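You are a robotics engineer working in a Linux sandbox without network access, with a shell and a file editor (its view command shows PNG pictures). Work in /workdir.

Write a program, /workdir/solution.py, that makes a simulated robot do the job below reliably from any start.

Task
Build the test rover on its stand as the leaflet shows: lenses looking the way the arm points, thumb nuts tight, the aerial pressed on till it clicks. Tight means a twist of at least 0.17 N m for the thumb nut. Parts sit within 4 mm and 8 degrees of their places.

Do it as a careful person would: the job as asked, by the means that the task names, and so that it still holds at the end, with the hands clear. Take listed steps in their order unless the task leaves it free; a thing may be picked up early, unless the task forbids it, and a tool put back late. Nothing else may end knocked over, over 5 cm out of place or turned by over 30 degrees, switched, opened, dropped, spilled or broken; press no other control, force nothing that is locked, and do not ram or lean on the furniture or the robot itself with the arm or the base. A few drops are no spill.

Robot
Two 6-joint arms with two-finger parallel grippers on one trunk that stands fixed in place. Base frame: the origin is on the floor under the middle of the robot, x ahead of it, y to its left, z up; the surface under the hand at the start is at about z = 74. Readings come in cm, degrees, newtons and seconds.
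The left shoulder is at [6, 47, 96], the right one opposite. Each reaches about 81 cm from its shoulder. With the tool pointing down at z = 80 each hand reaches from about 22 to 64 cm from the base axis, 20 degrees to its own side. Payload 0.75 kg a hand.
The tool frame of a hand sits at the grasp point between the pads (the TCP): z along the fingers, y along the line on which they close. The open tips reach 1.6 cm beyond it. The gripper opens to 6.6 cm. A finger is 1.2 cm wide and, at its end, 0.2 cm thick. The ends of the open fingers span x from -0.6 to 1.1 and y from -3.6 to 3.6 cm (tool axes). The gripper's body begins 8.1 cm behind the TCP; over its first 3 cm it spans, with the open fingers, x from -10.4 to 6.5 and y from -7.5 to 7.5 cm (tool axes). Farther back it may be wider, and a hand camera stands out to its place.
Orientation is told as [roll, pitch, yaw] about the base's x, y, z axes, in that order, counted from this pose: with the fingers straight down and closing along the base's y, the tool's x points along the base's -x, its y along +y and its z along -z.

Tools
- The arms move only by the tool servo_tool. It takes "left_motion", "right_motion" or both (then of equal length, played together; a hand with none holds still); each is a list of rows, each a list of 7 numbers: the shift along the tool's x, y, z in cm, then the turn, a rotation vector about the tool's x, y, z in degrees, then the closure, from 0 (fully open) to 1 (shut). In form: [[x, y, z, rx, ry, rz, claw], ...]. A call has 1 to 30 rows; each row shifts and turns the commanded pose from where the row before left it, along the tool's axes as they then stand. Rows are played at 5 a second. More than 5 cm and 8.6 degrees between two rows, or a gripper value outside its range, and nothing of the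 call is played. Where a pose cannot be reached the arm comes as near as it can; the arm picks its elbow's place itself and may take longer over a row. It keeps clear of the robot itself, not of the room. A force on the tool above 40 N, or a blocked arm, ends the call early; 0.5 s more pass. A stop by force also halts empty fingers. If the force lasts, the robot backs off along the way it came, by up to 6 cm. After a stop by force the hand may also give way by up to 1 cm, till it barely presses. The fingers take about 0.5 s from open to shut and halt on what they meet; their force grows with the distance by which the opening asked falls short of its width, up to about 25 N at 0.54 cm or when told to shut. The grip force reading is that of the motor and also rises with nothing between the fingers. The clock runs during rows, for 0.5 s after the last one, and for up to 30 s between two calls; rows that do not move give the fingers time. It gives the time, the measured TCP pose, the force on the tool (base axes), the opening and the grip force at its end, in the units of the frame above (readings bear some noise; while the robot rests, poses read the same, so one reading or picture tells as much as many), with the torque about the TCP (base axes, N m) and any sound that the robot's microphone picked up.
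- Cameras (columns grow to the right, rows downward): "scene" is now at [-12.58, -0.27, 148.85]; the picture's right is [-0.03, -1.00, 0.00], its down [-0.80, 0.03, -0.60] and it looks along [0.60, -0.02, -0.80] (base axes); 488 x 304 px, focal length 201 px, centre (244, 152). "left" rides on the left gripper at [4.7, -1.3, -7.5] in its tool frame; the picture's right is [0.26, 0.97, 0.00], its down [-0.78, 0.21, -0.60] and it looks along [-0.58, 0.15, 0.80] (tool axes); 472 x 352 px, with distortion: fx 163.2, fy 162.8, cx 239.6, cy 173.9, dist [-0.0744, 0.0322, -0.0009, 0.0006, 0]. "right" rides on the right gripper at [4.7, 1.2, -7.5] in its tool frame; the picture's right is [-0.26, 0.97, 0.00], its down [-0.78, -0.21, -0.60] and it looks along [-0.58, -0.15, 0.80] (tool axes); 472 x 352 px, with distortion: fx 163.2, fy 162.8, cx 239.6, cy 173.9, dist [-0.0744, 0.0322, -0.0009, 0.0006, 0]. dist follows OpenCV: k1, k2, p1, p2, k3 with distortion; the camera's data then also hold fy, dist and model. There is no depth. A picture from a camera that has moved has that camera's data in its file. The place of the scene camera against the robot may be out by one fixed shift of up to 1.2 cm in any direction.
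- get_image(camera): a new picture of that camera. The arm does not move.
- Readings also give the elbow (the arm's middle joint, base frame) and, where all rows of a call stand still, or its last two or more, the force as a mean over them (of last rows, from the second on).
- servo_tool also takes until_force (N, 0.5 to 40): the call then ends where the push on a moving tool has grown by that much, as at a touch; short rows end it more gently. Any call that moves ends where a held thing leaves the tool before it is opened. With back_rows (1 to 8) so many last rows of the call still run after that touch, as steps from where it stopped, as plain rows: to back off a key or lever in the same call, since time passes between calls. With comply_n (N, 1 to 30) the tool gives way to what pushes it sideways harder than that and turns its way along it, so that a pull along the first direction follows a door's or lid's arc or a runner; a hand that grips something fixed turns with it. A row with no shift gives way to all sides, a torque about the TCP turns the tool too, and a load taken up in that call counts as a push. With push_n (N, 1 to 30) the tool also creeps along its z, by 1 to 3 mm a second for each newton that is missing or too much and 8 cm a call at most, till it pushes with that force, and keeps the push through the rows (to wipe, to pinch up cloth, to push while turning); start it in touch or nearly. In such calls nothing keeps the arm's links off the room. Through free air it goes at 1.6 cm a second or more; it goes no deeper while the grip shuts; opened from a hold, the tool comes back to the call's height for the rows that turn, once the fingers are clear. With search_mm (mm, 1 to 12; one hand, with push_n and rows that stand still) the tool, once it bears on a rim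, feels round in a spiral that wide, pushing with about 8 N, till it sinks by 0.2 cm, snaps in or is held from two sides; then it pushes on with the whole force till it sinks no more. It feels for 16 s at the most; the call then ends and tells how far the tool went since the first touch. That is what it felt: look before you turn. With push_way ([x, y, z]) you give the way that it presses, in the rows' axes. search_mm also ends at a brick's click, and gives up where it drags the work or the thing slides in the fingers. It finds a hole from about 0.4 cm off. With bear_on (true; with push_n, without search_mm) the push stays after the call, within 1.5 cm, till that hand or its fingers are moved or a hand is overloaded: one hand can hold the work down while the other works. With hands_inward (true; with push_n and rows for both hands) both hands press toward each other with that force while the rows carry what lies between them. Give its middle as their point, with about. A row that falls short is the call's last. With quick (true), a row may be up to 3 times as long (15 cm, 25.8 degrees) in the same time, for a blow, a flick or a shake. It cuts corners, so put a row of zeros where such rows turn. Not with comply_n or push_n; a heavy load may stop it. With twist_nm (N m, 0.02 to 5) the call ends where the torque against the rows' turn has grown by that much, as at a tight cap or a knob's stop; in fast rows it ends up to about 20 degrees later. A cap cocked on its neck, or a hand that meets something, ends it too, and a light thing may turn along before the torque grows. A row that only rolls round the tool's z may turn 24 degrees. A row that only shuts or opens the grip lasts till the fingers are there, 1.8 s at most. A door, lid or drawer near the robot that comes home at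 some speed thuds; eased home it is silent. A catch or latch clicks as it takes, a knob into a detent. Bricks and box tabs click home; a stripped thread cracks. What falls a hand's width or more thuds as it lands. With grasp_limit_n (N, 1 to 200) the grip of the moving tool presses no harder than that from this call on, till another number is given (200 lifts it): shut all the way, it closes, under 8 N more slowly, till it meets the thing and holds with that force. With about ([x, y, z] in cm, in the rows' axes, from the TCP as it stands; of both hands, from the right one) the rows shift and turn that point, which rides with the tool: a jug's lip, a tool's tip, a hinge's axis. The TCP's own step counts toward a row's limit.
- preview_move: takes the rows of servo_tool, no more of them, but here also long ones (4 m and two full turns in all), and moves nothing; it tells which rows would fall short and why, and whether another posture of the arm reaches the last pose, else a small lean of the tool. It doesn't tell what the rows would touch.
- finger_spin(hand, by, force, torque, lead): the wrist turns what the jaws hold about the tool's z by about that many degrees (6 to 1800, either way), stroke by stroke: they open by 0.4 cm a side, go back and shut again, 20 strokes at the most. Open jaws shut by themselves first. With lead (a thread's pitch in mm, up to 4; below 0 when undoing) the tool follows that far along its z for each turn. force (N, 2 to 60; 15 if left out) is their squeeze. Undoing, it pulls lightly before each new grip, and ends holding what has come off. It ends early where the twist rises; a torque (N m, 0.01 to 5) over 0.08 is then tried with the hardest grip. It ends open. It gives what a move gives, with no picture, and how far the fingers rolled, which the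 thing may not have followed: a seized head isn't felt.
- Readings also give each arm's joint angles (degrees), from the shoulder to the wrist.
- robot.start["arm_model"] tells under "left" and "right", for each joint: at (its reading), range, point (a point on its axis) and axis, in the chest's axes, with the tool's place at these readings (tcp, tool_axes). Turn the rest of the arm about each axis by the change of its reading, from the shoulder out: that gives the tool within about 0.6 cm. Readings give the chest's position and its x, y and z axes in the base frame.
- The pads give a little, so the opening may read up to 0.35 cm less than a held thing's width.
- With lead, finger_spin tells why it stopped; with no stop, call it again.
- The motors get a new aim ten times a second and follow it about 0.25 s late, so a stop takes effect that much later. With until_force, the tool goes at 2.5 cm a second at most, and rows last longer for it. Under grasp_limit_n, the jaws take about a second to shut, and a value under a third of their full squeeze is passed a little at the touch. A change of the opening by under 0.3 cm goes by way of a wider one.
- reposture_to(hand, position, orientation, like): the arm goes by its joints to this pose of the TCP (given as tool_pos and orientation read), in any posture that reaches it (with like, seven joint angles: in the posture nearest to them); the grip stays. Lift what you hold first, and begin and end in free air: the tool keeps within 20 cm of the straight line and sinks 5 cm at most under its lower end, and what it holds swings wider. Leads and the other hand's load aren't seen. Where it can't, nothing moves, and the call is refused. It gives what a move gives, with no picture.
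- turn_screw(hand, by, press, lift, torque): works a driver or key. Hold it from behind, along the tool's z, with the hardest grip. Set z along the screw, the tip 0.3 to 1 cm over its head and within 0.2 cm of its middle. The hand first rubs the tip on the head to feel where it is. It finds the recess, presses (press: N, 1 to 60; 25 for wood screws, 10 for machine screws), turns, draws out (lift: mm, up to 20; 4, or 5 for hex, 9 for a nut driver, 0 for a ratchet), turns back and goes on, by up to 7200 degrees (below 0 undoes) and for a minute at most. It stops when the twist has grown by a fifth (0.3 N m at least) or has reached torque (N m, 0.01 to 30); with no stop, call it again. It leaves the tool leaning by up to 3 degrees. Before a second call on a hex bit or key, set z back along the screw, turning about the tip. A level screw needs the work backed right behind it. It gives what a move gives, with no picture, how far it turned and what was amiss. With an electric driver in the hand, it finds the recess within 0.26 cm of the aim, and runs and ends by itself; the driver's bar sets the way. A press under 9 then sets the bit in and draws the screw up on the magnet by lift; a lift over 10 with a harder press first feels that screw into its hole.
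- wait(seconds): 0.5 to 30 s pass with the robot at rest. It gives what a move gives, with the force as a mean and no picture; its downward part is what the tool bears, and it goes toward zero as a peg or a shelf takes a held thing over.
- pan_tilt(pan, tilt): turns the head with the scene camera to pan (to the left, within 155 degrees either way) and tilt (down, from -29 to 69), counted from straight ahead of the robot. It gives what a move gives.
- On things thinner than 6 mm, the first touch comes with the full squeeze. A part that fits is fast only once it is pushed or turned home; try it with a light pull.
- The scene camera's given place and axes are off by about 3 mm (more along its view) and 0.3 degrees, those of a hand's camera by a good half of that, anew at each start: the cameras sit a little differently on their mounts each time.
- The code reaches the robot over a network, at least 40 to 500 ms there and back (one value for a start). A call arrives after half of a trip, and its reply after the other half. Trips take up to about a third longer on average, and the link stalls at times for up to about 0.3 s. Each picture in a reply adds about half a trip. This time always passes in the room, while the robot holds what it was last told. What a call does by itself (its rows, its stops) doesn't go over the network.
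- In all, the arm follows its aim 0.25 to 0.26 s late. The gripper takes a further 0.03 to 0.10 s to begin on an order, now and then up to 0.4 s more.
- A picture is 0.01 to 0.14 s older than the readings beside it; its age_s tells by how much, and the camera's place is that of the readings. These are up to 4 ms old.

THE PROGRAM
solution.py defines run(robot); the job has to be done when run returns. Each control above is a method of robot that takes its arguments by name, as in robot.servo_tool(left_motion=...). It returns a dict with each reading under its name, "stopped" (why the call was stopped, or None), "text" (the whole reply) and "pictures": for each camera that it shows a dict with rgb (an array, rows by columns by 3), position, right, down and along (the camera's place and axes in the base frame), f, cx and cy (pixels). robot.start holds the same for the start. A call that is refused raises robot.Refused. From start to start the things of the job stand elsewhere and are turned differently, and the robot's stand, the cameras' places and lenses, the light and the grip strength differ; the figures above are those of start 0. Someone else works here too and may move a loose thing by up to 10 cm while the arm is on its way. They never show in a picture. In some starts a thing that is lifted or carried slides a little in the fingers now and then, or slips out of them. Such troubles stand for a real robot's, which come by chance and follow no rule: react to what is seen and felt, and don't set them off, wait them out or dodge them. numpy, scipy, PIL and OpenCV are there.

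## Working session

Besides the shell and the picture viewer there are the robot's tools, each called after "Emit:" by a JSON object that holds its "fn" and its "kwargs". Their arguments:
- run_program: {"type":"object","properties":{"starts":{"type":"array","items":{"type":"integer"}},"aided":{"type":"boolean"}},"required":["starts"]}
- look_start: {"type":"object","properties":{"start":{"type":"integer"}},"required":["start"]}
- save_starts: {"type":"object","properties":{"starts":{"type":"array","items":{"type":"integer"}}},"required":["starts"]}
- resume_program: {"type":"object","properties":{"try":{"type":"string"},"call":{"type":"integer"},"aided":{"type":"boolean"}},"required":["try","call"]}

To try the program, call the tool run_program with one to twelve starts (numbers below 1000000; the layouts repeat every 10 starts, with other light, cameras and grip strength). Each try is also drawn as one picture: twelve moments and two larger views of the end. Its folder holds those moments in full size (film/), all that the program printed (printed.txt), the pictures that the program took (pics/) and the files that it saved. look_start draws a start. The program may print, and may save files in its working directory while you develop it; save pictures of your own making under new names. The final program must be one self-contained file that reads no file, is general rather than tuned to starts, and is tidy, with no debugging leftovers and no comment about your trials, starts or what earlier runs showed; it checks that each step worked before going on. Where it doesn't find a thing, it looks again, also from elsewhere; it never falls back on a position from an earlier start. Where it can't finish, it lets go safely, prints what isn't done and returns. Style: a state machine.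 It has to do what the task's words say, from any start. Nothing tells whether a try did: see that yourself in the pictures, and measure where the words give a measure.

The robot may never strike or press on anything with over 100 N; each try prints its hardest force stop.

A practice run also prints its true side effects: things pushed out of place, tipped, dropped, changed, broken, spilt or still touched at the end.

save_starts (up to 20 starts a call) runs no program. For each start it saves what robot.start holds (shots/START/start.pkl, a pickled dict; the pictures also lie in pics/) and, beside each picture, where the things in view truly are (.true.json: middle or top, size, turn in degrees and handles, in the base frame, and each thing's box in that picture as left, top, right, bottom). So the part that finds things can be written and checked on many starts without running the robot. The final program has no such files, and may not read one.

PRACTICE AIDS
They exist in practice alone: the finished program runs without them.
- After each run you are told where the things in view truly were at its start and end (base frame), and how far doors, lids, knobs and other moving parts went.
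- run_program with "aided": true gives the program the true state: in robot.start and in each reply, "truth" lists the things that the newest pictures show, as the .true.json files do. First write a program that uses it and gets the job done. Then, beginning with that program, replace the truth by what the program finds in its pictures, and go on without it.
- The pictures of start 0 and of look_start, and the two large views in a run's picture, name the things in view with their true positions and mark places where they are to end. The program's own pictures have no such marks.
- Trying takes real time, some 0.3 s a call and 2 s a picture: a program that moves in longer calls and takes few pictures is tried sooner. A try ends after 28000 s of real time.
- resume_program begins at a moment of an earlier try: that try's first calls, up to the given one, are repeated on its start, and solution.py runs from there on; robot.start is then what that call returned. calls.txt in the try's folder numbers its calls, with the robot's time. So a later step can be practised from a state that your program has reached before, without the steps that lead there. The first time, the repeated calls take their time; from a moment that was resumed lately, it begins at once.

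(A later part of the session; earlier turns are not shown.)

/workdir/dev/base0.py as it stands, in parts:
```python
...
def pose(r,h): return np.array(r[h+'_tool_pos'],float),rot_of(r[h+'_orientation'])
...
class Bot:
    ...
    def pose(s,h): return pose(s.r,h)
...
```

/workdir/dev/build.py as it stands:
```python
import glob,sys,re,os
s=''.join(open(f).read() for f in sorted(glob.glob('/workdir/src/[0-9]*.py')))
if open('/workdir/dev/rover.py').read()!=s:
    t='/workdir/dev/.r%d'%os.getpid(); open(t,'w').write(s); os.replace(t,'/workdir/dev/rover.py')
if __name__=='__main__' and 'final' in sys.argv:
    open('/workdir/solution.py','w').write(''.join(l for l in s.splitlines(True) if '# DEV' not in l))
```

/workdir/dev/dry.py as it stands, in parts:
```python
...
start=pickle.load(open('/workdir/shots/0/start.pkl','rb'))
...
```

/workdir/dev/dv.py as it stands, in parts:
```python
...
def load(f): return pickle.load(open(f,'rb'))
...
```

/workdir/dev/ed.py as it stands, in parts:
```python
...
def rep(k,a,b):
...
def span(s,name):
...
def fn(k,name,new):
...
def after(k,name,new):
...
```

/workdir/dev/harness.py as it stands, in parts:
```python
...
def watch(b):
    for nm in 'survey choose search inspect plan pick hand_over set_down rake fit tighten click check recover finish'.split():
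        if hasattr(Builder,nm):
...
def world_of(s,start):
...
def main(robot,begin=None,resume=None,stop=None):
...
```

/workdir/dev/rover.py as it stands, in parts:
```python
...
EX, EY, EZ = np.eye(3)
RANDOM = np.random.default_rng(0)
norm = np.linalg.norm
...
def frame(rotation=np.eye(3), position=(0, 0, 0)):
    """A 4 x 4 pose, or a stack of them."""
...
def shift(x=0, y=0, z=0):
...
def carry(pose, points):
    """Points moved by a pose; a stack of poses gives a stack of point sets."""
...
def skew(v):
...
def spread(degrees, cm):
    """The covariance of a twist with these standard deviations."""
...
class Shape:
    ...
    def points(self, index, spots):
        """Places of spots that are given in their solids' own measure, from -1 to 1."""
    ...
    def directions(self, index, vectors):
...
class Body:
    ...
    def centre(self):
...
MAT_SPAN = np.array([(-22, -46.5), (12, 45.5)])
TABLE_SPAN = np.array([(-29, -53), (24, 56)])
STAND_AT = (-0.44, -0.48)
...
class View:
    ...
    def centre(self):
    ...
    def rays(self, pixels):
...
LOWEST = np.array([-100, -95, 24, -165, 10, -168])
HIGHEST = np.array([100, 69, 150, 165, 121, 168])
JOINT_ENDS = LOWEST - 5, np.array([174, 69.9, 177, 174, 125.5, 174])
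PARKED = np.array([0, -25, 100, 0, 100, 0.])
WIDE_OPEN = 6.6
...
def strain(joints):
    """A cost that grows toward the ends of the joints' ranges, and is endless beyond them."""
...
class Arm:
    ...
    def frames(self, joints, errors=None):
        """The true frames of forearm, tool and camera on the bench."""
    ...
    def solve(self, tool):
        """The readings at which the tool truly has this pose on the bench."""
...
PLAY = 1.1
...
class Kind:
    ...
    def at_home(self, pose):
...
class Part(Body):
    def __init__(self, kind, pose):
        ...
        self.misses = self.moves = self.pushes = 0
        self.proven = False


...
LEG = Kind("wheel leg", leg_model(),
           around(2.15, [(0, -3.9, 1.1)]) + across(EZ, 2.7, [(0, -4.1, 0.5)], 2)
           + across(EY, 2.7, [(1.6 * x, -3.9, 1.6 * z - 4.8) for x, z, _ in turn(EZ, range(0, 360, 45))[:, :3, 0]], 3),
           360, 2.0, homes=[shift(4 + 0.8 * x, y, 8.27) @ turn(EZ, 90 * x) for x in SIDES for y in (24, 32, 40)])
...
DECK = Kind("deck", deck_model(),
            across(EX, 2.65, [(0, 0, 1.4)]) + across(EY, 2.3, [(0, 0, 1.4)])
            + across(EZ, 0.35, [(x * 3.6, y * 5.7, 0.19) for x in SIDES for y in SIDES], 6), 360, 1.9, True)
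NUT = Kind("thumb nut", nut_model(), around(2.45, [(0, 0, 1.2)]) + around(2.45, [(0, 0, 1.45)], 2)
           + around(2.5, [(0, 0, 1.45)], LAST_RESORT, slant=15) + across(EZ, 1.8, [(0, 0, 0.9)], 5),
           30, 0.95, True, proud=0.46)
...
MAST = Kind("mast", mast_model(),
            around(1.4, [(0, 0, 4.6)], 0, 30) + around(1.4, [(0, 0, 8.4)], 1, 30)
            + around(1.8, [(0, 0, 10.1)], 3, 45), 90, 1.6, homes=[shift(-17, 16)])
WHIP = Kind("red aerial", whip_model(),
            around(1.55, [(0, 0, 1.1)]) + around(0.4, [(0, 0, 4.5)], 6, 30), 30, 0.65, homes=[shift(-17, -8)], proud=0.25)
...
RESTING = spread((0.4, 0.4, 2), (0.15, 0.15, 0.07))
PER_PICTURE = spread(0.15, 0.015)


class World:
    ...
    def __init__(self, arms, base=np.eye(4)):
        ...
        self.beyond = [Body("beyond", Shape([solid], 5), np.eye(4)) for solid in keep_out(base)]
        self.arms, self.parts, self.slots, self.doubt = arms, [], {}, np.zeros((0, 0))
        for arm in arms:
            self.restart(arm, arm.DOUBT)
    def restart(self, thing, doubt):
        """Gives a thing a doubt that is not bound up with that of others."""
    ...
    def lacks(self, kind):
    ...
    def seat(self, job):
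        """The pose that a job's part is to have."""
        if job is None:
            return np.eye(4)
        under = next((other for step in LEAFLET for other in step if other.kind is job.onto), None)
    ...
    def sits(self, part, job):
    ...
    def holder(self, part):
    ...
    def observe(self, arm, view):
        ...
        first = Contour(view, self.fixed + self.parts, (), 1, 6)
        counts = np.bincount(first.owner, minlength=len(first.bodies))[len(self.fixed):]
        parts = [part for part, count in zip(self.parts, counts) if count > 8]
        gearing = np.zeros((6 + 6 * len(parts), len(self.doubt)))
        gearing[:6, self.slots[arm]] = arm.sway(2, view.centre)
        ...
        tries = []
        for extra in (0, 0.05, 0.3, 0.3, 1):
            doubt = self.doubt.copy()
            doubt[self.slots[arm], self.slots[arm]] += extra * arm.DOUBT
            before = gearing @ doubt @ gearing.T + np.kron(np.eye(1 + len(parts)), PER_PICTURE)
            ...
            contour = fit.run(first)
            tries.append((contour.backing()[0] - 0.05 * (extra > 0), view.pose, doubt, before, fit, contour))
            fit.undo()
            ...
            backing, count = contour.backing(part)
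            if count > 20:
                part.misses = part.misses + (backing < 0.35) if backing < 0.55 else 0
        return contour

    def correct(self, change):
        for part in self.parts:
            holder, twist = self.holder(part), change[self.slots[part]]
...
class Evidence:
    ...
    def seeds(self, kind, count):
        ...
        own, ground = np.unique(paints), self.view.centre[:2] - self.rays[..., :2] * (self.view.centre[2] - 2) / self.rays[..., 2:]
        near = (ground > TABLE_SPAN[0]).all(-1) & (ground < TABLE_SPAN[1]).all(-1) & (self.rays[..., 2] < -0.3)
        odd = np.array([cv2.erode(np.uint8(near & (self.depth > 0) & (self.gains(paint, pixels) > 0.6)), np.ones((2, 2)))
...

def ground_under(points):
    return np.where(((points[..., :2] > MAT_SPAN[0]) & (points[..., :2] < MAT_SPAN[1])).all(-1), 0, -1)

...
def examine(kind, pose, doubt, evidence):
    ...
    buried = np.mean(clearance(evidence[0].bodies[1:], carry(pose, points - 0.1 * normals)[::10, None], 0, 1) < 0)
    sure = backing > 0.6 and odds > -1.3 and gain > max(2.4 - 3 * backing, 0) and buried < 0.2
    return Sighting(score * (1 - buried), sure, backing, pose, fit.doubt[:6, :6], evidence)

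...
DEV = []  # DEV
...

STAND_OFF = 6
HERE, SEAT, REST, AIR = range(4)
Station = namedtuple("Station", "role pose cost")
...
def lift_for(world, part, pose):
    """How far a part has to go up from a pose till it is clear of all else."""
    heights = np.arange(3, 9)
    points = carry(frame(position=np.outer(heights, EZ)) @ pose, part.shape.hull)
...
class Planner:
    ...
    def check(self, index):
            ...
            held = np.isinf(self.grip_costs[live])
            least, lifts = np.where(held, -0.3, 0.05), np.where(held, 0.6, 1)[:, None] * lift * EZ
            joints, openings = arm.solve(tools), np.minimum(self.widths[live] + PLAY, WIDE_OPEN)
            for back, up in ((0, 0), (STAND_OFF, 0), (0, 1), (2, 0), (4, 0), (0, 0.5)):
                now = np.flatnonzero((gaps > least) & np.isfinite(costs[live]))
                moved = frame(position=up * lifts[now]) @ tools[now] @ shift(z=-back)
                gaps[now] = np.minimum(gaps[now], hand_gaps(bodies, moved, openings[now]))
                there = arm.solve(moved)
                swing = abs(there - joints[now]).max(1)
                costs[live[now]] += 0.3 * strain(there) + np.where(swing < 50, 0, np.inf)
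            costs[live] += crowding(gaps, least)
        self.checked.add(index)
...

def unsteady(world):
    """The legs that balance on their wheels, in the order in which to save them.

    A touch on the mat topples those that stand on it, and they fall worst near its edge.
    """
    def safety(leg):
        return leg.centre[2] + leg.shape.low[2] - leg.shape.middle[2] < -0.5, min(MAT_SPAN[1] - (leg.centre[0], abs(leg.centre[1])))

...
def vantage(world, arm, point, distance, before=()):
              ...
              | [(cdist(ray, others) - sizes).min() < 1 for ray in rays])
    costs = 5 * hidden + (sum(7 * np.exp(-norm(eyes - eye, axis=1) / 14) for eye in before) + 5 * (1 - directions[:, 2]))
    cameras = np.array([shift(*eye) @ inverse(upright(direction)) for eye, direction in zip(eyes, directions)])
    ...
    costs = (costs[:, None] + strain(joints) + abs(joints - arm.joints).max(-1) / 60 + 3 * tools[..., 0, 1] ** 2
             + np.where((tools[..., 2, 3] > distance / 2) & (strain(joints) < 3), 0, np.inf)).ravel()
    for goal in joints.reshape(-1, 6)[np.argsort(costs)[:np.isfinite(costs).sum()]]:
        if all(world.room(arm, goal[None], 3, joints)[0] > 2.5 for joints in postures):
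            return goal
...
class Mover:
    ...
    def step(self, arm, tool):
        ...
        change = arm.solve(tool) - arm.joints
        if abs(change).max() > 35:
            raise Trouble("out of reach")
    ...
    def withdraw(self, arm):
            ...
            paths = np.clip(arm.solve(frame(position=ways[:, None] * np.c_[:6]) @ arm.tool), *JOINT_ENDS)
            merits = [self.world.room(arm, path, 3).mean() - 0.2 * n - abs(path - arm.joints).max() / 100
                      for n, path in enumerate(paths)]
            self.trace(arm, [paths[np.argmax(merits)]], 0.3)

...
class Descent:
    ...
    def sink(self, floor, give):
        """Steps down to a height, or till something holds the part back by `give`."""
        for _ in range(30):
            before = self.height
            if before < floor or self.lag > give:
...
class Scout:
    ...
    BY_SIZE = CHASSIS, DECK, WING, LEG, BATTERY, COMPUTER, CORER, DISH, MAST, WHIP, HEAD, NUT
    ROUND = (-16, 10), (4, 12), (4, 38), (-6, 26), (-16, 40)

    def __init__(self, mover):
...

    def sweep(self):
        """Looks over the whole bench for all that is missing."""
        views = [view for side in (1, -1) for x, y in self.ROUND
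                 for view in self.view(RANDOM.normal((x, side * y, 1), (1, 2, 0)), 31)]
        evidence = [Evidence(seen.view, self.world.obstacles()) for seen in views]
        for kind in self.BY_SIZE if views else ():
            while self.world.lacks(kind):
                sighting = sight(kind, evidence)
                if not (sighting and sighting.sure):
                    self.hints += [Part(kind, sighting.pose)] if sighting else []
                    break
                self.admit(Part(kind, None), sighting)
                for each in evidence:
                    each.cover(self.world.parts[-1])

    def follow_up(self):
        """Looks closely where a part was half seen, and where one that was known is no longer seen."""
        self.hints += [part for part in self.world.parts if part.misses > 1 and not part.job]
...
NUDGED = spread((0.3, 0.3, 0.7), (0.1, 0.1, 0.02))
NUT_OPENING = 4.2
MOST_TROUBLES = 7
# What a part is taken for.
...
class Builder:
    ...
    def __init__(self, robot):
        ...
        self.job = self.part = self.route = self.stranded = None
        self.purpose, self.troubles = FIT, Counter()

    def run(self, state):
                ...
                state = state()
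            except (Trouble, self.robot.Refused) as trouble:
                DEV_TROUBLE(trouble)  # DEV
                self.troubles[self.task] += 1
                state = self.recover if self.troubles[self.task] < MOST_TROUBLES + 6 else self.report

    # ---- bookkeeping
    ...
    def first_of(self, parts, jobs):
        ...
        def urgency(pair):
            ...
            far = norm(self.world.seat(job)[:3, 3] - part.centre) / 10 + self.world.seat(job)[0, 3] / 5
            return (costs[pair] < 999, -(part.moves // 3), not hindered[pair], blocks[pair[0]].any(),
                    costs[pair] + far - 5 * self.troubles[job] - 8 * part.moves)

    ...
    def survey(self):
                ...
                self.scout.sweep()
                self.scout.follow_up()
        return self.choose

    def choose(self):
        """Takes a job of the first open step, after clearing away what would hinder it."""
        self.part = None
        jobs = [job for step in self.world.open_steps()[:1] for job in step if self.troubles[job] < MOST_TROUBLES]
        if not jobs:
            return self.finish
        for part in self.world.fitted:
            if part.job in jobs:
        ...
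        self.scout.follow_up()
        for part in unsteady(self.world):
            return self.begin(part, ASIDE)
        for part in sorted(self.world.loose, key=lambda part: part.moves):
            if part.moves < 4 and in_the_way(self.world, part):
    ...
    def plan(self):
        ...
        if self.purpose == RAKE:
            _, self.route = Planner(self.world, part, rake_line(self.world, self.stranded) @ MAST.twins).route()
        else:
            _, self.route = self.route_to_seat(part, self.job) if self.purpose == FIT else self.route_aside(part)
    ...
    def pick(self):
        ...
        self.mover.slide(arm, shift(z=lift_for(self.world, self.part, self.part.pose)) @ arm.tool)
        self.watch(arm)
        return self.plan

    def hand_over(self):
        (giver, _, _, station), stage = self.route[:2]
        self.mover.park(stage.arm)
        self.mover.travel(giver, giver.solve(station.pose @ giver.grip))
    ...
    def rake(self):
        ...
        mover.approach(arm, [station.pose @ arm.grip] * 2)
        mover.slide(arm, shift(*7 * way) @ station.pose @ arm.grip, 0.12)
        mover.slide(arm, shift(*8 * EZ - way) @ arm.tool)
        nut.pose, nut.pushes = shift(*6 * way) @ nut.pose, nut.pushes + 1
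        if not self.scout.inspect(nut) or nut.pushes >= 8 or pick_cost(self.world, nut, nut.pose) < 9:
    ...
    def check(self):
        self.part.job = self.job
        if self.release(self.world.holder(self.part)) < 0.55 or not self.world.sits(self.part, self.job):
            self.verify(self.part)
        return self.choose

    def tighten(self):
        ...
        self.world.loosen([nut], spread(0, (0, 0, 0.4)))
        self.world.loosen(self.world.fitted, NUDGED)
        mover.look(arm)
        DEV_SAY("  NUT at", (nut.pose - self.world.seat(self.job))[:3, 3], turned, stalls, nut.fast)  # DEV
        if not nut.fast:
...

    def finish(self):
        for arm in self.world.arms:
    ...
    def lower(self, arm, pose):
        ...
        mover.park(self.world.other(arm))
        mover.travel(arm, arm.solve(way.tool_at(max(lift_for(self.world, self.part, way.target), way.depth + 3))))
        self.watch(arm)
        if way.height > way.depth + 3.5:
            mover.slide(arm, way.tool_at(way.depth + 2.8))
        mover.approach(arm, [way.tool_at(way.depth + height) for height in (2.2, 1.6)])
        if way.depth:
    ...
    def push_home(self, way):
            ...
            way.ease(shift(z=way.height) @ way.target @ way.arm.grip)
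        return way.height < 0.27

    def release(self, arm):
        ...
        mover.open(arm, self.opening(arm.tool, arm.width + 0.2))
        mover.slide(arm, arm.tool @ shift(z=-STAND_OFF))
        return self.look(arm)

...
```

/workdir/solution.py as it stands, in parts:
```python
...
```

```bash
cd /workdir/runs; grep -l "stroke" */printed.txt | tr '\n' ' '; f=$(grep -l "stroke" */printed.txt | tail -1); grep -E "stroke|NUT at|TIGHTEN" $f | cut -c1-175 | head -50
```

```text
024_start0/printed.txt 025_start0/printed.txt 027_start0/printed.txt 027_start4/printed.txt 027_start9/printed.txt [185 319s 306s] TIGHTEN thumb nut  (8.6, 0)
[195 348s 333s]   stroke 0 270 46 False [ 0.12  0.03 -0.35] 2.2 [0.21, -0.3, 0.34] L1.2 
[200 365s 353s]   stroke 0 270 46 False [-0.02 -0.09 -0.35] 2.24 [0.27, -0.27, 0.21] L0.8 
[207 386s 378s]   stroke 0 270 46 False [-0.03 -0.02 -0.18] 2.36 [0.0, 0.19, 0.11] L0.4 
[212 402s 397s]   stroke 0 270 46 False [-0.01  0.22  0.07] 2.36 [0.01, -0.09, 0.08] L0.5 
[217 422s 430s]   stroke 0 270 46 False [ 0.01 -0.07 -0.38] 2.32 [-0.08, 0.09, 0.13] L0.6 
[224 446s 465s]   stroke 0 270 46 False [-0.09  0.01 -0.23] 2.32 [0.23, -0.18, 0.09] L0.3 
[229 464s 504s]   stroke 0 270 46 False [-0.01  0.04 -0.35] 2.32 [0.04, -0.01, 0.18] L0.7 
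[236 490s 557s]   stroke 0 270 46 False [ 0.01  0.   -0.38] 2.32 [-0.09, 0.14, 0.18] L0.9 
[242 510s 595s]   stroke 0 174 46 True [ 0.07  0.06 -0.37] 2.36 [0.08, -0.09, -0.16] L-0.1  row 24 (right hand): the torque grew by the amount asked; the commanded pose is
[248 524s 613s]   stroke 0 54 46 True [ 0.09 -0.14 -0.01] 2.36 [0.0, 0.1, -0.15] L-0.1  row 9 (right hand): the torque grew by the amount asked; the commanded pose is 
[252 531s 627s]   stroke 0 24 46 True [-0.21 -0.01 -0.34] 2.36 [0.01, 0.09, -0.18] L-0.5  row 5 (right hand): the torque grew by the amount asked; the commanded pose is 
[256 545s 658s]   stroke 15 180 46 False [-0.22  0.41 -0.18] 2.36 [-0.02, -0.05, 0.45] L1.1 
[260 554s 674s]   stroke 0 24 46 True [-0.03 -0.09  0.03] 2.36 [0.01, 0.05, -0.18] L-0.5  row 5 (right hand): the torque grew by the amount asked; the commanded pose is 
[264 562s 686s]   stroke 15 24 46 True [-0.08 -0.04 -0.22] 2.36 [-0.06, 0.02, -0.19] L-0.5  row 5 (right hand): the torque grew by the amount asked; the commanded pose is 
[270 574s 709s]   stroke 30 24 46 True [-0.01  0.    0.23] 2.36 [0.07, -0.06, -0.14] L-0.5  row 5 (right hand): the torque grew by the amount asked; the commanded pose is 
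[273 577s 713s]   NUT at [-0.02 -0.03  0.  ] 2664 3 True
[304 630s 792s] TIGHTEN thumb nut  (-8.6, 0)
[313 652s 823s]   stroke 0 96 17 False [ 0.1   0.4  -0.36] 2.32 [0.06, -0.19, 0.15] L-0.9 
[319 669s 860s]   stroke 0 96 17 False [ 0.32  0.66 -0.37] 2.32 [0.09, -0.32, 0.13] L-0.2 
[325 684s 897s]   stroke 0 96 17 False [ 0.38  0.6  -0.38] 2.32 [0.11, -0.27, 0.1] L-1.0 
[331 699s 932s]   stroke 0 96 17 False [ 0.34  0.49 -0.37] 2.32 [0.06, -0.14, 0.16] L-0.8 
[337 713s 963s]   stroke 0 96 17 False [ 0.39  0.51 -0.37] 2.32 [-0.07, -0.24, 0.09] L-0.9 
[343 727s 998s]   stroke 0 96 17 False [ 0.41  0.59 -0.38] 2.32 [0.11, -0.27, 0.11] L-1.0 
[349 741s 1034s]   stroke 0 96 17 False [ 0.39  0.59 -0.38] 2.32 [0.09, -0.14, 0.16] L-1.3 
[355 755s 1068s]   stroke 0 96 17 False [ 0.39  0.47 -0.38] 2.32 [0.05, -0.16, 0.15] L-1.5 
[361 770s 1105s]   stroke 0 96 17 False [ 0.28  0.47 -0.37] 2.32 [0.01, -0.12, 0.14] L-1.8 
[367 784s 1142s]   stroke 0 96 17 False [ 0.33  0.58 -0.38] 2.32 [-0.04, -0.11, 0.2] L-1.6 
[373 798s 1187s]   stroke 0 96 17 False [ 0.3   0.61 -0.39] 2.32 [0.02, -0.19, 0.18] L-2.1 
[379 812s 1228s]   stroke 0 96 17 False [ 0.3   0.69 -0.38] 2.32 [-0.11, -0.14, 0.16] L-2.0 
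[385 826s 1266s]   stroke 0 96 17 False [ 0.24  0.7  -0.39] 2.32 [-0.09, -0.07, 0.2] L-2.3 
[391 840s 1305s]   stroke 0 96 17 False [ 0.41  0.74 -0.39] 2.32 [0.03, -0.21, 0.17] L-2.0 
[395 850s 1329s] TROUBLE something is in the way in ['tighten', 'stroke', 'settle']
[396 852s 1335s] TIGHTEN thumb nut  (-8.6, 0)
[403 860s 1347s] TIGHTEN thumb nut  (-8.6, 0)
[411 877s 1382s]   stroke 0 96 17 False [ 0.29  0.53 -0.4 ] 2.32 [0.01, -0.11, 0.16] L-1.9 
[417 894s 1423s]   stroke 0 96 17 False [ 0.35  0.67 -0.39] 2.32 [0.13, -0.12, 0.21] L-1.7 
[423 908s 1451s]   stroke 0 96 17 False [ 0.27  0.62 -0.37] 2.32 [0.07, 0.0, 0.16] L-1.7 
[429 922s 1478s]   stroke 0 96 17 False [ 0.22  0.56 -0.4 ] 2.32 [0.03, -0.11, 0.14] L-2.0 
[435 937s 1507s]   stroke 0 96 17 False [ 0.27  0.65 -0.38] 2.32 [-0.11, -0.14, 0.19] L-2.4 
[441 951s 1537s]   stroke 0 96 17 False [ 0.36  0.68 -0.4 ] 2.32 [-0.04, -0.34, 0.15] L-2.1 
[447 965s 1571s]   stroke 0 96 17 False [ 0.29  0.67 -0.39] 2.32 [0.01, -0.11, 0.17] L-2.2 
[453 980s 1607s]   stroke 0 96 17 False [ 0.29  0.58 -0.39] 2.32 [-0.11, -0.26, 0.15] L-2.0 
[459 994s 1641s]   stroke 0 96 17 False [ 0.22  0.58 -0.39] 2.32 [0.07, -0.29, 0.14] L-2.2 
[465 1009s 1674s]   stroke 0 96 17 False [ 0.38  0.66 -0.39] 2.32 [0.05, -0.23, 0.38] L-2.1 
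[471 1025s 1703s]   stroke 0 96 17 False [ 0.37  0.7  -0.4 ] 2.36 [-0.11, -0.34, 0.46] L-2.1 
[477 1038s 1724s]   stroke 0 18 17 True [-0.65  0.32 -0.33] 2.32 [-0.02, 0.01, -0.1] L-0.9  row 4 (left hand): the torque grew by the amount asked; the commanded pose is n
[483 1051s 1739s]   stroke 5 66 17 False [ 0.44  0.43 -0.35] 2.36 [0.07, -0.05, 0.31] L0.5 
[487 1060s 1745s] TROUBLE something is in the way in ['tighten', 'stroke', 'settle']
[488 1062s 1746s] TIGHTEN thumb nut  (-8.6, 0)
```

```bash
cd /workdir/dev; cat dry.py | head -60; cat > t4.py <<'E'
from harness import *
for s in (0,4,3,1):
    st=pickle.load(open(f'/workdir/shots/{s}/start.pkl','rb')); w=world_of(s,st); w.parts=[]
    for a in w.arms: a.joints=PARKED
    for p,d in (((4,38,1),31),((10,36,1),31),((10,36,1),24),((12,36,1),24),((9,10,1),26),((9,-10,1),26),((10,-36,1),26)):
        a=min(w.arms,key=lambda a:norm(a.root[:3,3]-p)); r=[]
        for k in range(3):
            q=vantage(w,a,np.array(p,float),d); r.append(None if q is None else a.frames(q)[2][:3,3].round().astype(int))
        print(s,p,d,*r)
E
./py t4.py
```

```text
# dry.py layouts : plans the whole job without a robot
from harness import *
NUTS={0:[(11.9,1.9),(7.7,-11.7)],1:[(8.2,8.3),(-.7,47)],2:[(9.2,2.2),(-23.1,20.1,1)],3:[(10.7,-11),(-24,7.7,1)],4:[(-24.6,9.3),(9.9,2.8)],5:[(8.2,-4.8),(-25.2,25.9)],6:[(10.4,.7),(9.2,9.5)],7:[(1.5,47.8),(10.6,-14.5)],8:[(7.8,12)],9:[(-7.6,14.2),(-12.2,14.7)]}
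FOUND={0:'018_start10',1:'019_start11',2:'019_start12',4:'018_start14',5:'018_start15',6:'018_start16',9:'018_start19'}
start=pickle.load(open('/workdir/shots/0/start.pkl','rb'))
import harness; harness.say=lambda *a:None
class No:
    def __getattr__(s,k): return lambda *a,**k:True
def dry(s):
    b=Builder(None); b.world=w=world_of(s,start); b.scout=b.mover=No()
    for p in list(w.parts):
        if p.kind is NUT or s in FOUND: w.remove(p)
    if s in FOUND:
        for n,T in pickle.load(open('/workdir/runs/%s/found.pkl'%FOUND[s],'rb')):
            if n!='thumb nut': w.add(Part(KINDS[n],T),RESTING)
    if 1:
        for n in NUTS[s]: w.add(Part(NUT,shift(n[0],n[1],ground_under(np.array(n[:2])))@(shift(z=1.22)@turn(EY,90) if n[2:] else np.eye(4))),RESTING)
        if w.lacks(WHIP): w.add(Part(WHIP,shift(-17,-8)),RESTING)
    st=b.choose; out=[]
    while st not in(b.finish,):
        try:
            if st==b.search:
                out.append('MISSING '+b.job.kind.name); p=Part(b.job.kind,w.seat(b.job)); p.job=b.job; p.fast=True; w.add(p,RESTING); st=b.choose
            elif st==b.pick:
                r=b.route; c=(b.route_to_seat(b.part,b.job)[0] if b.purpose==FIT else 0)
                out.append('%s%s %s%s'%(['','*','RAKE '][b.purpose],b.part.name.split()[-1],'>'.join('%s%.0f%s'%(x.arm.side[0],np.degrees(np.arccos(np.clip(-(x.station.pose@x.grip)[2,2],-1,1))),' _^'[x.station.role-1].strip()) for x in r),'(%.0f)'%c if c>14 else ''))
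                if b.purpose==RAKE:
                    n=b.stranded
                    while n.pushes<8 and pick_cost(w,n,n.pose)>=9: n.pose=shift(*6*rake_line(w,n)[:3,0])@n.pose; n.pushes+=1
                    out[-1]+=' x%d%s'%(n.pushes,n.centre[:2].round())
                else:
                    b.part.pose=r[-1].station.pose
                    if b.purpose==FIT: b.part.job=b.job; b.part.fast=True
                    else: out[-1]+='@%d,%d'%tuple(b.part.centre[:2])
                st=b.choose
            else: st=st()
        except Trouble as t:
            out.append('TROUBLE %s %s'%(b.part.name,b.part.centre.round())); b.part.moves+=1; st=b.choose
            if b.purpose==FIT and b.part.moves>2: b.part.pose=w.seat(b.job); b.part.job=b.job; b.part.fast=True
    print(s,', '.join(out),flush=True)
if __name__=='__main__':
    for s in sys.argv[1:]: dry(int(s))
def upto(s,kind):
    import t2
    w=t2.world(s)
    for g,job in zip(w.ghosts_before(kind),w.open_jobs()):
        p=next((p for p in w.loose if p.kind is g.kind),None)
        if p is None: w.add(g,RESTING); p=g
        p.pose=g.pose; p.job=job; p.fast=True
    return w
def show(r): return '%.1f '%r[0]+'>'.join('%s%.0f%s w%.1f'%(x.arm.side[0],np.degrees(np.arccos(np.clip(-(x.station.pose@x.grip)[2,2],-1,1))),' _^'[x.station.role-1].strip(),x.width) for x in r[1])
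0 (4, 38, 1) 31 [-9 40 29] [-9 43 29] [-8 42 29]
0 (10, 36, 1) 31 [-4 41 28] [-3 40 29] [-5 39 28]
0 (10, 36, 1) 24 [-1 35 22] [ 0 47 20] [ 2 45 22]
0 (12, 36, 1) 24 [ 2 39 22] [ 0 43 21] [ 1 41 22]
0 (9, 10, 1) 26 [-2  0 23] [-3  4 23] [-5  6 23]
0 (9, -10, 1) 26 [ -2 -13  24] [  1 -16  25] [ -2 -11  25]
0 (10, -36, 1) 26 [  0 -37  25] [  1 -39  25] [  1 -28  24]
4 (4, 38, 1) 31 [-9 45 28] [-9 42 29] [-10  45  28]
4 (10, 36, 1) 31 [-2 46 28] [-5 41 28] [ 0 49 27]
4 (10, 36, 1) 24 [-2 33 22] [ 0 44 21] [ 0 43 21]
4 (12, 36, 1) 24 [-1 41 21] [-1 40 21] [-2 38 20]
4 (9, 10, 1) 26 [-2  6 24] [-4  8 24] [-1  4 24]
4 (9, -10, 1) 26 [  0 -14  25] [ 0 -8 25] [  0 -12  25]
4 (10, -36, 1) 26 [  1 -31  25] [ -3 -37  23] [  0 -34  25]
3 (4, 38, 1) 31 [-8 38 30] [-9 38 29] [-8 36 29]
3 (10, 36, 1) 31 [ 0 37 30] [-1 37 30] [ 0 35 30]
3 (10, 36, 1) 24 [ 1 38 23] [ 2 36 24] [ 3 37 24]
3 (12, 36, 1) 24 [ 4 36 23] [ 5 37 24] [ 5 37 24]
3 (9, 10, 1) 26 [ 0 15 25] [-3 13 24] [-2 11 25]
3 (9, -10, 1) 26 [  0 -15  25] [  0 -16  25] [ -1 -12  25]
3 (10, -36, 1) 26 [  4 -38  26] [  1 -37  25] [  1 -36  26]
1 (4, 38, 1) 31 [-9 38 29] [-9 41 29] [-8 41 29]
1 (10, 36, 1) 31 [-2 36 30] [-2 35 30] [-2 37 29]
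1 (10, 36, 1) 24 [-1 35 22] [ 1 38 23] [ 2 38 24]
1 (12, 36, 1) 24 [ 0 35 22] [ 2 37 23] [ 1 35 22]
1 (9, 10, 1) 26 [-3 16 23] [ 0 17 24] [-1 16 24]
1 (9, -10, 1) 26 [ -3 -17  23] [ -3 -17  23] [ -3 -15  23]
1 (10, -36, 1) 26 [  0 -37  25] [  0 -38  25] [  2 -39  25]
```

```bash
cd /workdir/dev; cat > /tmp/e.py <<'E'
from ed import *
rep('70','costs = 5 * hidden + (sum(7 * np.exp(-norm(eyes - eye, axis=1) / 14) for eye in before) + 5 * (1 - directions[:, 2]))','costs = 9 * hidden + sum(7 * np.exp(-norm(eyes - eye, axis=1) / 14) for eye in before) + 5 * (1 - directions[:, 2])')
E
./py /tmp/e.py; ./py build.py; sed -i 's/for p,d in .*/for p,d in (((7.5,36,1),24),((8,36,1),21),((8.5,36,1),24),((7,8,1),24),((7,-8,1),24)):/' t4.py; ./py t4.py
```

```text
0 (7.5, 36, 1) 24 [ 5 37 25] [ 4 36 25] [ 4 35 25]
0 (8, 36, 1) 21 [ 6 39 22] [ 4 38 21] [ 4 35 22]
0 (8.5, 36, 1) 24 [ 1 42 23] [ 2 42 23] [ 3 38 24]
0 (7, 8, 1) 24 [-1  6 23] [-2  2 23] [-1 -4 20]
0 (7, -8, 1) 24 [  0 -12  24] [ 0 -9 24] [ -1 -13  23]
4 (7.5, 36, 1) 24 [ 3 42 24] [ 5 41 24] [ 3 40 24]
4 (8, 36, 1) 21 [ 4 39 21] [ 4 38 22] [ 7 41 21]
4 (8.5, 36, 1) 24 [ 2 38 24] [ 1 41 23] [ 3 42 24]
4 (7, 8, 1) 24 [-1  5 23] [-1  4 23] [ 0  2 23]
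4 (7, -8, 1) 24 [  0 -14  23] [-1 -5 23] [  1 -12  24]
3 (7.5, 36, 1) 24 [ 3 38 25] [ 3 37 25] [ 3 40 24]
3 (8, 36, 1) 21 [ 5 40 21] [ 2 37 21] [ 3 36 21]
3 (8.5, 36, 1) 24 [ 3 37 24] [ 5 39 25] [ 2 37 24]
3 (7, 8, 1) 24 [-1 12 23] [ 1 16 23] [-1 11 23]
3 (7, -8, 1) 24 [  3 -18  23] [ -1 -16  22] [  0 -13  23]
1 (7.5, 36, 1) 24 [ 3 38 25] [ 3 36 25] [ 3 39 24]
1 (8, 36, 1) 21 [ 4 36 22] [ 3 33 21] [ 3 39 21]
1 (8.5, 36, 1) 24 [ 3 37 24] [ 2 37 24] [ 1 37 24]
1 (7, 8, 1) 24 [-1 12 23] [-3 16 21] [-1  8 23]
1 (7, -8, 1) 24 [ -1 -18  21] [ -1 -13  23] [ -2 -10  23]
```

```bash
cd /workdir/runs; grep -h -o "heard:[^']*" */printed.txt | sed -E 's/[0-9.]+/N/g' | sort | uniq -c | sort -rn | head -12; grep -h "TEXT" */printed.txt | grep -v heard | sed -E 's/^\[[^]]*\]//; s/[-0-9.]+/N/g' | cut -c1-150 | sort | uniq -c | sort -rn | head -12;  grep -h "STOPPED" */printed.txt | sed -E 's/^\[[^]]*\]//; s/[-0-9.]+/N/g; s/left|right//' | cut -c1-130 | sort | uniq -c | sort -rn | head -12
```

```text
     12 heard: snap
     10 heard: pop
      4 heard: thud
      2 heard: thud, thud
      1 heard: thud, thud, thud
     52  TEXT ['stops so far: N, the hardest at N N']
     34  TEXT ['left hand out of reach, approached as far as the arm can: row N (row N: joint N at its end (N is at the shoulder); short by N cm and N degrees
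      9  TEXT ['left hand out of reach, approached as far as the arm can: row N (row N: joint N, N at its end (N is at the shoulder); short by N cm and N degr
      8  TEXT ['right hand out of reach, approached as far as the arm can: row N (row N: joint N at its end (N is at the shoulder); short by N cm and N degree
      4  TEXT ["right hand out of reach, approached as far as the arm can: row N (row N: the arm would meet the robot's body; short by N cm and N degrees)"]
      3  TEXT ['the left wrist leant on something, up to N N']
      3  TEXT ['stops so far: N, the hardest at N N', 'stopped in row N (right hand): the force on the tool passed its limit at N N (the readings are from aft
      3  TEXT ["left hand out of reach, approached as far as the arm can: row N (row N: the arm would meet the robot's body; short by N cm and N degrees)"]
      1  TEXT ['stopped in row N (left hand): the held thing left the tool; the commanded pose is now the measured one']
      1  TEXT ['right hand out of reach, approached as far as the arm can: row N (row N: the arm would meet the other arm; short by N cm and N degrees)']
      1  TEXT ['fingers rolled: N', 'strokes: N', 'stopped: it turns too hard, or the strokes slip, at about N N m']
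     30  STOPPED stopped in row N ( hand): the torque grew by the amount asked; the commanded pose is now the measured one
     17  STOPPED stopped in row N ( hand): the force on the tool passed its limit at N N (the readings are from after the stop); the comma
     11  STOPPED stopped in row N ( hand): the held thing left the tool; the commanded pose is now the measured one
      1  STOPPED it turns too hard, or the strokes slip, at about N N m
```

```bash
cd /workdir/dev; cat > /tmp/e.py <<'E'
from ed import *
rep('30','TABLE_SPAN = np.array([(-29, -53), (24, 56)])','TABLE_SPAN = np.array([(-27.5, -53), (24, 56)])')
rep('65','''    return np.where(((points[..., :2] > MAT_SPAN[0]) & (points[..., :2] < MAT_SPAN[1])).all(-1), 0, -1)''','''    return np.where(within(MAT_SPAN, points), 0, -1)''')
rep('65','def ground_under(points):','''def within(span, points):
    return ((points[..., :2] > span[0]) & (points[..., :2] < span[1])).all(-1)


def ground_under(points):''')
rep('65','''        near = (ground > TABLE_SPAN[0]).all(-1) & (ground < TABLE_SPAN[1]).all(-1) & (self.rays[..., 2] < -0.3)''','''        near = within(TABLE_SPAN, ground) & (self.rays[..., 2] < -0.3)''')
rep('65','''    sure = backing > 0.6 and odds > -1.3 and gain > max(2.4 - 3 * backing, 0) and buried < 0.2
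''','''    sure = (backing > 0.6 and odds > -1.3 and gain > max(2.4 - 3 * backing, 0) and buried < 0.2
            and within(TABLE_SPAN, carry(pose, kind.shape.middle)))
''')
# scout
rep('78','''    ROUND = (-16, 10), (4, 12), (4, 38), (-6, 26), (-16, 40)
''','''    # Places on the bench to look at, and from how far.
    ROUND = ((-16, 10, 31), (-6, 27, 31), (-14, 42, 31), (7.5, 39, 26), (7.5, 27, 26), (8, 8, 28),
             (8, -10, 28), (5, -38, 31), (-16, -40, 31), (-6, -26, 31), (-16, -10, 31))
''')
fn('78','Scout.sweep','''
    def sweep(self):
        """Looks over the whole bench for all that is missing."""
        views = [view for x, y, distance in self.ROUND for view in self.view(RANDOM.normal((x, y, 1), (0.2, 1.5, 0)), distance)]
        evidence = [Evidence(seen.view, self.world.obstacles()) for seen in views]
        for kind in self.BY_SIZE if views else ():
            while self.world.lacks(kind):
                sighting = sight(kind, evidence)
                part = sighting and Part(kind, sighting.pose)
                if part and not (sighting.sure and sighting.backing > 0.72):
                    self.hints.append(part)
                if not (part and sighting.sure):
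                    break
                self.admit(part, sighting)
                for each in evidence:
                    each.cover(part)
''')
# world
rep('60','''PER_PICTURE = spread(0.15, 0.015)
''','''PER_PICTURE = spread(0.15, 0.015)
SHOVED = spread((0.01, 0.01, 2), (0.6, 0.6, 0.01))
''')
rep('60','''        self.arms, self.parts, self.slots, self.doubt = arms, [], {}, np.zeros((0, 0))
''','''        self.stand, self.arms, self.parts, self.slots, self.doubt = self.fixed[1], arms, [], {}, np.zeros((0, 0))
        self.restart(self.stand, SHOVED / 400)
''')
rep('60','''        if job is None:
            return np.eye(4)''','''        if job is None:
            return self.stand.pose''')
fn('60','World.loosen','''
    def together(self, bodies, doubt):
        """The joint doubt that comes of one motion of all these bodies."""
        gearing = np.zeros((len(self.doubt), 6))
        for body in bodies:
            gearing[self.slots[body]] = np.eye(6)
            gearing[self.slots[body]][3:, :3] = skew(bodies[0].centre - body.centre)
        return gearing @ doubt @ gearing.T

    def loosen(self, bodies, doubt):
        self.doubt += self.together(bodies, doubt)
''')
rep('60','''        counts = np.bincount(first.owner, minlength=len(first.bodies))[len(self.fixed):]
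        parts = [part for part, count in zip(self.parts, counts) if count > 8]
''','''        parts = [body for body, count in zip(first.bodies, np.bincount(first.owner)) if count > 8 and body in self.slots]
''')
rep('60','''        for extra in (0, 0.05, 0.3, 0.3, 1):
            doubt = self.doubt.copy()
''','''        for shove, extra in ((0, 0), (0, 0.05), (1, 0), (0, 0.3), (0, 0.3), (0, 1)):
            doubt = self.doubt + self.together([self.stand] + self.fitted, shove * SHOVED)
''')
rep('60','0.05 * (extra > 0)','0.05 * bool(tries)')
rep('60','''            if count > 20:
                part.misses''','''            if count > 20 and part is not self.stand:
                part.misses''')
rep('60','''    def correct(self, change):
        for part in self.parts:''','''    def correct(self, change):
        for part in [self.stand] + self.parts:''')
# planner
rep('70','heights = np.arange(3, 9)','heights = np.arange(max(part.kind.depth + HOVER, 3), 9)')
rep('70','STAND_OFF = 6\n','STAND_OFF, HOVER = 6, 2.2\n')
rep('70','''            least, lifts = np.where(held, -0.3, 0.05), np.where(held, 0.6, 1)[:, None] * lift * EZ
            joints, openings = arm.solve(tools), np.minimum(self.widths[live] + PLAY, WIDE_OPEN)
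            for back, up in ((0, 0), (STAND_OFF, 0), (0, 1), (2, 0), (4, 0), (0, 0.5)):
                now = np.flatnonzero((gaps > least) & np.isfinite(costs[live]))
                moved = frame(position=up * lifts[now]) @ tools[now] @ shift(z=-back)
                gaps[now] = np.minimum(gaps[now], hand_gaps(bodies, moved, openings[now]))
                there = arm.solve(moved)
                swing = abs(there - joints[now]).max(1)
                costs[live[now]] += 0.3 * strain(there) + np.where(swing < 50, 0, np.inf)
''','''            least, joints = np.where(held, -0.3, 0.05), arm.solve(tools)
            for back, up, play in ((0, 0, 0), (0, 0, 1), (STAND_OFF, 0, 1), (0, 1, 0), (2, 0, 1), (4, 0, 1), (0, 0.5, 0)):
                now = np.flatnonzero((gaps > least) & np.isfinite(costs[live]))
                moved = shift(z=up * lift) @ tools[now] @ shift(z=-back)
                openings = np.minimum(self.widths[live[now]] + play * PLAY, WIDE_OPEN)
                gaps[now] = np.minimum(gaps[now], hand_gaps(bodies, moved, openings))
                there = arm.solve(moved)
                swing = abs(there - joints[now]).max(1)
                costs[live[now]] += 0.26 * strain(there) + np.where(swing < 50, 0, np.inf)
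''')
fn('70','unsteady','''
def unsteady(world):
    """The legs that balance on the mat. A touch on it topples them; the one nearest its edge comes first."""
    legs = [part for part in world.loose if part.kind is LEG and part.pose[2, 2] > 0.98 and part.pose[2, 3] > 7
            and not LEG.at_home(part.pose)]
    return sorted(legs, key=lambda leg: min(MAT_SPAN[1] - (leg.centre[0], abs(leg.centre[1]))))
''')
rep('70','''np.where((tools[..., 2, 3] > distance / 2) & (strain(joints) < 3), 0, np.inf)).ravel()
''','''np.where((tools[..., 2, 3] > 0.55 * distance) & (strain(joints) < 3), 0, np.inf)).ravel()
    margin = 2.5 if arm.part else 2.8 + (WIDE_OPEN - arm.width) / 2
''')
rep('70','world.room(arm, goal[None], 3, joints)[0] > 2.5 for','world.room(arm, goal[None], 7, joints)[0] > margin for')
# mover
rep('75','''        if abs(change).max() > 35:''','''        if abs(change).max() > 35 or abs(np.clip(change, *JOINT_ENDS - arm.joints) - change).max() > 1:''')
rep('50','JOINT_ENDS = LOWEST - 5, np.array([174, 69.9, 177, 174, 125.5, 174])','JOINT_ENDS = np.array([LOWEST - 5, (174, 69.9, 177, 174, 125.5, 174)])')
rep('75','''            merits = [self.world.room(arm, path, 3).mean() - 0.2 * n - abs(path - arm.joints).max() / 100
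                      for n, path in enumerate(paths)]
            self.trace(arm, [paths[np.argmax(merits)]], 0.3)''','''            gaps = np.array([self.world.room(arm, path[1:], 3) for path in paths])
            merits = gaps.mean(1) + 4 * np.minimum(gaps.min(1), 0.2) - abs(paths - arm.joints).max((1, 2)) / 100
            self.trace(arm, [paths[np.argmax(merits - (0, 0.2, 0.4))]], 0.3)''')
# builder
rep('80','''        self.purpose, self.troubles = FIT, Counter()
''','''        self.purpose, self.troubles, self.toppling = FIT, Counter(), []
''')
rep('80','''            except (Trouble, self.robot.Refused) as trouble:
                DEV_TROUBLE(trouble)  # DEV
                self.troubles[self.task] += 1
                state = self.recover if self.troubles[self.task] < MOST_TROUBLES + 6 else self.report
''','''            except (Trouble, ValueError, self.robot.Refused):
                DEV_TROUBLE(__import__("sys").exc_info()[1])  # DEV
                self.troubles[self.task] += 1
                excess = self.troubles[self.task] - MOST_TROUBLES
                state = self.recover if excess < 5 else self.let_go if excess < 8 else self.report
''')
after('80','Builder.route_aside','''
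    def route_to_rake(self):
        starts = rake_line(self.world, self.stranded)
        planner = Planner(self.world, self.part, starts @ MAST.twins)
        planner.costs[1:] += Planner(self.world, self.part, starts @ shift(RAKE_STROKE) @ MAST.twins).costs[1:] / 2
        return planner.route()
''')
rep('80','''            _, self.route = Planner(self.world, part, rake_line(self.world, self.stranded) @ MAST.twins).route()
''','''            _, self.route = self.route_to_rake()
''')
rep('80','shift(*7 * way)','shift(*RAKE_STROKE * way)')
rep('80','shift(*6 * way) @ nut.pose','shift(*(RAKE_STROKE - 1) * way) @ nut.pose')
rep('80','NUT_OPENING = 4.2\n','NUT_OPENING, RAKE_STROKE = 4.2, 7\n')
rep('80','''            return (costs[pair] < 999, -(part.moves // 3), not hindered[pair], blocks[pair[0]].any(),
''','''            balancing = part.kind is LEG and part.pose[2, 2] > 0.98 and part.pose[2, 3] < 7.8
            return (costs[pair] < 999, -(part.moves // 3), not hindered[pair], blocks[pair[0]].any(), balancing,
''')
rep('80','''                self.scout.follow_up()
        return self.choose

    def choose''','''                self.scout.follow_up()
        self.toppling = unsteady(self.world)
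        return self.begin(self.toppling.pop(0), ASIDE) if self.toppling else self.choose

    def choose''')
rep('80','''        if not jobs:
            return self.finish
''','''        if (not jobs or jobs[0].kind is DECK) and not all(part.reviewed for part in self.world.fitted):
            return self.review
        if not jobs:
            return self.finish
''')
rep('80','''        for part in unsteady(self.world):
            return self.begin(part, ASIDE)
''','')
rep('80','''        self.watch(arm)
        return self.plan

    def hand_over''','''        self.watch(arm)
        while self.toppling:
            self.scout.inspect(self.toppling.pop())
        return self.plan

    def hand_over''')
rep('80','''        self.part.job = self.job
        if self.release(self.world.holder(self.part)) < 0.55 or not self.world.sits(self.part, self.job):
            self.verify(self.part)
        return self.choose
''','''        self.part.job, self.part.reviewed = self.job, self.part.kind in (DECK, NUT)
        if self.release(self.world.holder(self.part)) < 0.55 or not self.world.sits(self.part, self.job):
            self.verify(self.part)
        return self.choose

    def review(self):
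        """Looks over what is fitted, before the deck covers it and at the end."""
        parts, views = [part for part in self.world.fitted if not part.reviewed], []
        for part in parts:
            self.world.loosen([part], spread(1, 0.08))
        for y in (7, -7):
            views += self.scout.view(np.array([0, y, 9]), 24, views)
        for part in parts:
            self.job, part.reviewed = part.job, True
            if part.kind is WHIP and not self.mover.clicked:
                part.job, part.fast = None, False
            elif part.misses or not self.world.sits(part, part.job):
                self.verify(part)
        return self.choose
''')
rep('55','        self.proven = False','        self.proven = self.reviewed = False')
rep('80','''        self.world.loosen(self.world.fitted, NUDGED)
        if not holder:''','''        self.world.loosen(self.world.fitted, NUDGED)
        self.world.loosen([self.world.stand] + self.world.fitted, SHOVED / 10)
        if not holder:''')
rep('80','''    def finish(self):''','''    def let_go(self):
        """Lets a part that can be brought nowhere down till it rests."""
        arm = self.world.holder(self.part)
        if arm:
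            Descent(self.mover, arm, shift(z=-30) @ self.part.pose).sink(0, 0.3)
            self.release(arm)
        return self.finish

    def finish(self):''')
rep('75','''        for _ in range(30):
            before = self.height''','''        for _ in range(70):
            before = self.height''')
rep('80','''        mover.travel(arm, arm.solve(way.tool_at(max(lift_for(self.world, self.part, way.target), way.depth + 3))))
''','''        lift = lift_for(self.world, self.part, way.target)
        hovers = arm.solve(np.array([way.tool_at(height) for height in (max(lift, way.depth + 3), lift)]))
        mover.travel(arm, hovers[int(np.isinf(strain(hovers[0])))])
''')
rep('80','for height in (2.2, 1.6)])','for height in (HOVER, 1.6)])')
rep('80','        return way.height < 0.27','        return way.height < min(way.depth - 0.3, 0.4)')
rep('80','''        mover.slide(arm, arm.tool @ shift(z=-STAND_OFF))
        return self.look(arm)''','''        back = straight(arm, arm.tool, arm.tool @ shift(z=-STAND_OFF))
        if self.world.room(arm, back[2:], 1).min() > -0.05:
            mover.trace(arm, [back], 0.3)
        else:
            mover.withdraw(arm)
        return self.look(arm)''')
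rep('harness',"click check recover finish'","click check review recover let_go finish'")
rep('dry',"st=b.choose; out=[]","b.review=b.finish; Part.reviewed=property(lambda s:True,lambda s,v:None); b.toppling=unsteady(w); st=b.begin(b.toppling[0],ASIDE) if b.toppling else b.choose; out=[]")
E
./py /tmp/e.py; ./py build.py; (./py dry.py 0 1 2 3 4 > /tmp/d1 2>&1 &  ./py dry.py 5 6 7 8 9 > /tmp/d2 2>&1; wait); cat /tmp/d1 /tmp/d2
```

```text
0 *battery r22@-18,-44, *nut r33@-4,-44, *nut r30@-18,-28, chassis r30, leg l52, leg l38_>l53^>r45_>r30(42), leg l48^>r75^>l64^>r37(45), leg r0, leg l45, MISSING wheel leg, computer r15, battery r15, arm r75^>l83^>r37(32), deck r15, nut r22, nut r15, wing r22, wing r0, dish r30, aerial r15, mast r30, head r15
1 *leg l22@0,23, *dish r15@-17,0, RAKE mast l38 x1[ 9. 14.], chassis l23, leg l15_>r69^>l95^>r45(38), leg l52, leg l30, leg l38, leg l22, leg l22, battery r46^>l30(23), computer r38(15), arm l33^>r30(19), deck r41^>l95^>r60(40), nut l45, nut l30, wing r59^>l53^>r90^>l52(51), wing r38, aerial l15, dish l30, mast l45, head l53
2 *leg l38@0,23, *head r22@-18,-34, RAKE mast r60 x3[ 10. -16.], chassis l38, leg r45, leg l37, leg l102^>r90^>l37^>r45(44), leg l30_>l15_>l45(20), leg l52, leg l22, battery r38, computer r22, arm r90^>l44^>r15(32), deck r30, TROUBLE thumb nut [-22.  20.   0.], TROUBLE thumb nut [-22.  20.   0.], nut r37, wing r30^>l90^>r45(33), wing r15, dish r45, aerial r23, mast r30, head r30
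3 *leg l22@0,23, *computer r15@-18,-26, *head r8@-18,-34, *nut r30@2,-20, chassis l15, leg l30^>r30(16), leg l45, leg l45, leg l38, leg l15, leg l22, battery r30, computer r15, arm l46^>r22(22), deck r30, nut l75, nut r15, wing r38, wing r15, dish l45, aerial l22, mast l37, head r22
4 *computer r15@-18,-22, *arm r0@-6,18, *head r0@-12,-40, *nut r22@-18,22, chassis r22, leg l45^>r45(23), leg l44^>r53(26), leg l45^>r45_>r23(44), leg r52, leg r52, leg r45, battery r15, computer r15, arm r0_>r90(27), deck r15, nut r15, nut r15, wing r8, wing r30, dish r15, aerial r15, mast r30, head r22
5 *leg l38@7,32, *dish r15@-17,0, *nut r15@-20,-6, chassis r30, leg r22, leg l85^>r30(42), leg l80^>r90^>l48^>r37(44), leg l53^>r90^>l60(34), leg l45, MISSING wheel leg, battery r15, computer r15, arm r90^>l90^>r30(32), deck r15, nut r22, nut r22, wing r23, wing r0, aerial r15, mast r30, dish r30, head r22
6 *leg l22@0,39, *head l15@-10,18, RAKE mast r45 x3[ 10. -17.], *nut l27@-16,4, chassis l15, leg l37, leg l48^>r37(16), leg l45, leg l38, leg l15, leg l30, battery r30, computer r22, arm r75^>l44^>r15(33), deck r30, nut l15, nut r22, wing r38, wing r15, dish r45, aerial l22, mast l38, head l0_>l53
7 *leg r23@-8,18, *arm r15@-18,-34, chassis r45, leg r22, leg l94^>r90^>l48^>r37(43), leg l86^>r90^>l48^>r30(42), leg l87^>r75^>l60_>r23(40), leg l52, leg l52, battery r23, computer r15, arm r90^>l83^>r37(31), deck r15, nut l52, nut r15, wing r22, wing r0, dish r30, aerial r15, mast r30, head r15
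8 *leg l22@0,39, *battery r22@-18,-42, *dish l15@-17,-1, chassis l15, leg l15, leg l45^>r45(22), leg l45, leg l38, leg l22, leg l30, computer r15, battery r30, arm r90^>l46^>r8(36), deck r30, nut l30, MISSING thumb nut, wing r38, wing r15, aerial l15, mast l37, dish l30, head l23_>l53
9 *head l23@-8,22, chassis l45, leg l60, leg l44^>r53(24), leg l56^>r45^>l48^>r45(44), leg l52, leg l37, leg l22, battery r38, computer r22, arm r22, deck r30, nut l15_>r15, nut l30, wing r30^>l90^>r45(33), wing r22, dish r45, aerial r22, mast r30, head l38_>r15
```

```bash
cd /workdir; cat > solution.py <<'E'
import sys; sys.path.insert(0,'/workdir/dev')
from harness import *
def run(robot):
    G['most']=14; G['until']=400
    def stop(b,nm):
        if nm=='survey': return False
        for p in list(b.world.parts):
            if p.kind is NUT and p.pose[2,2]<.98: b.scout.inspect(p)
        pickle.dump([(p.name,p.pose) for p in b.world.parts],open('found.pkl','wb')); return True
    main(robot,stop=stop)
E
```

```text
(no output)
```

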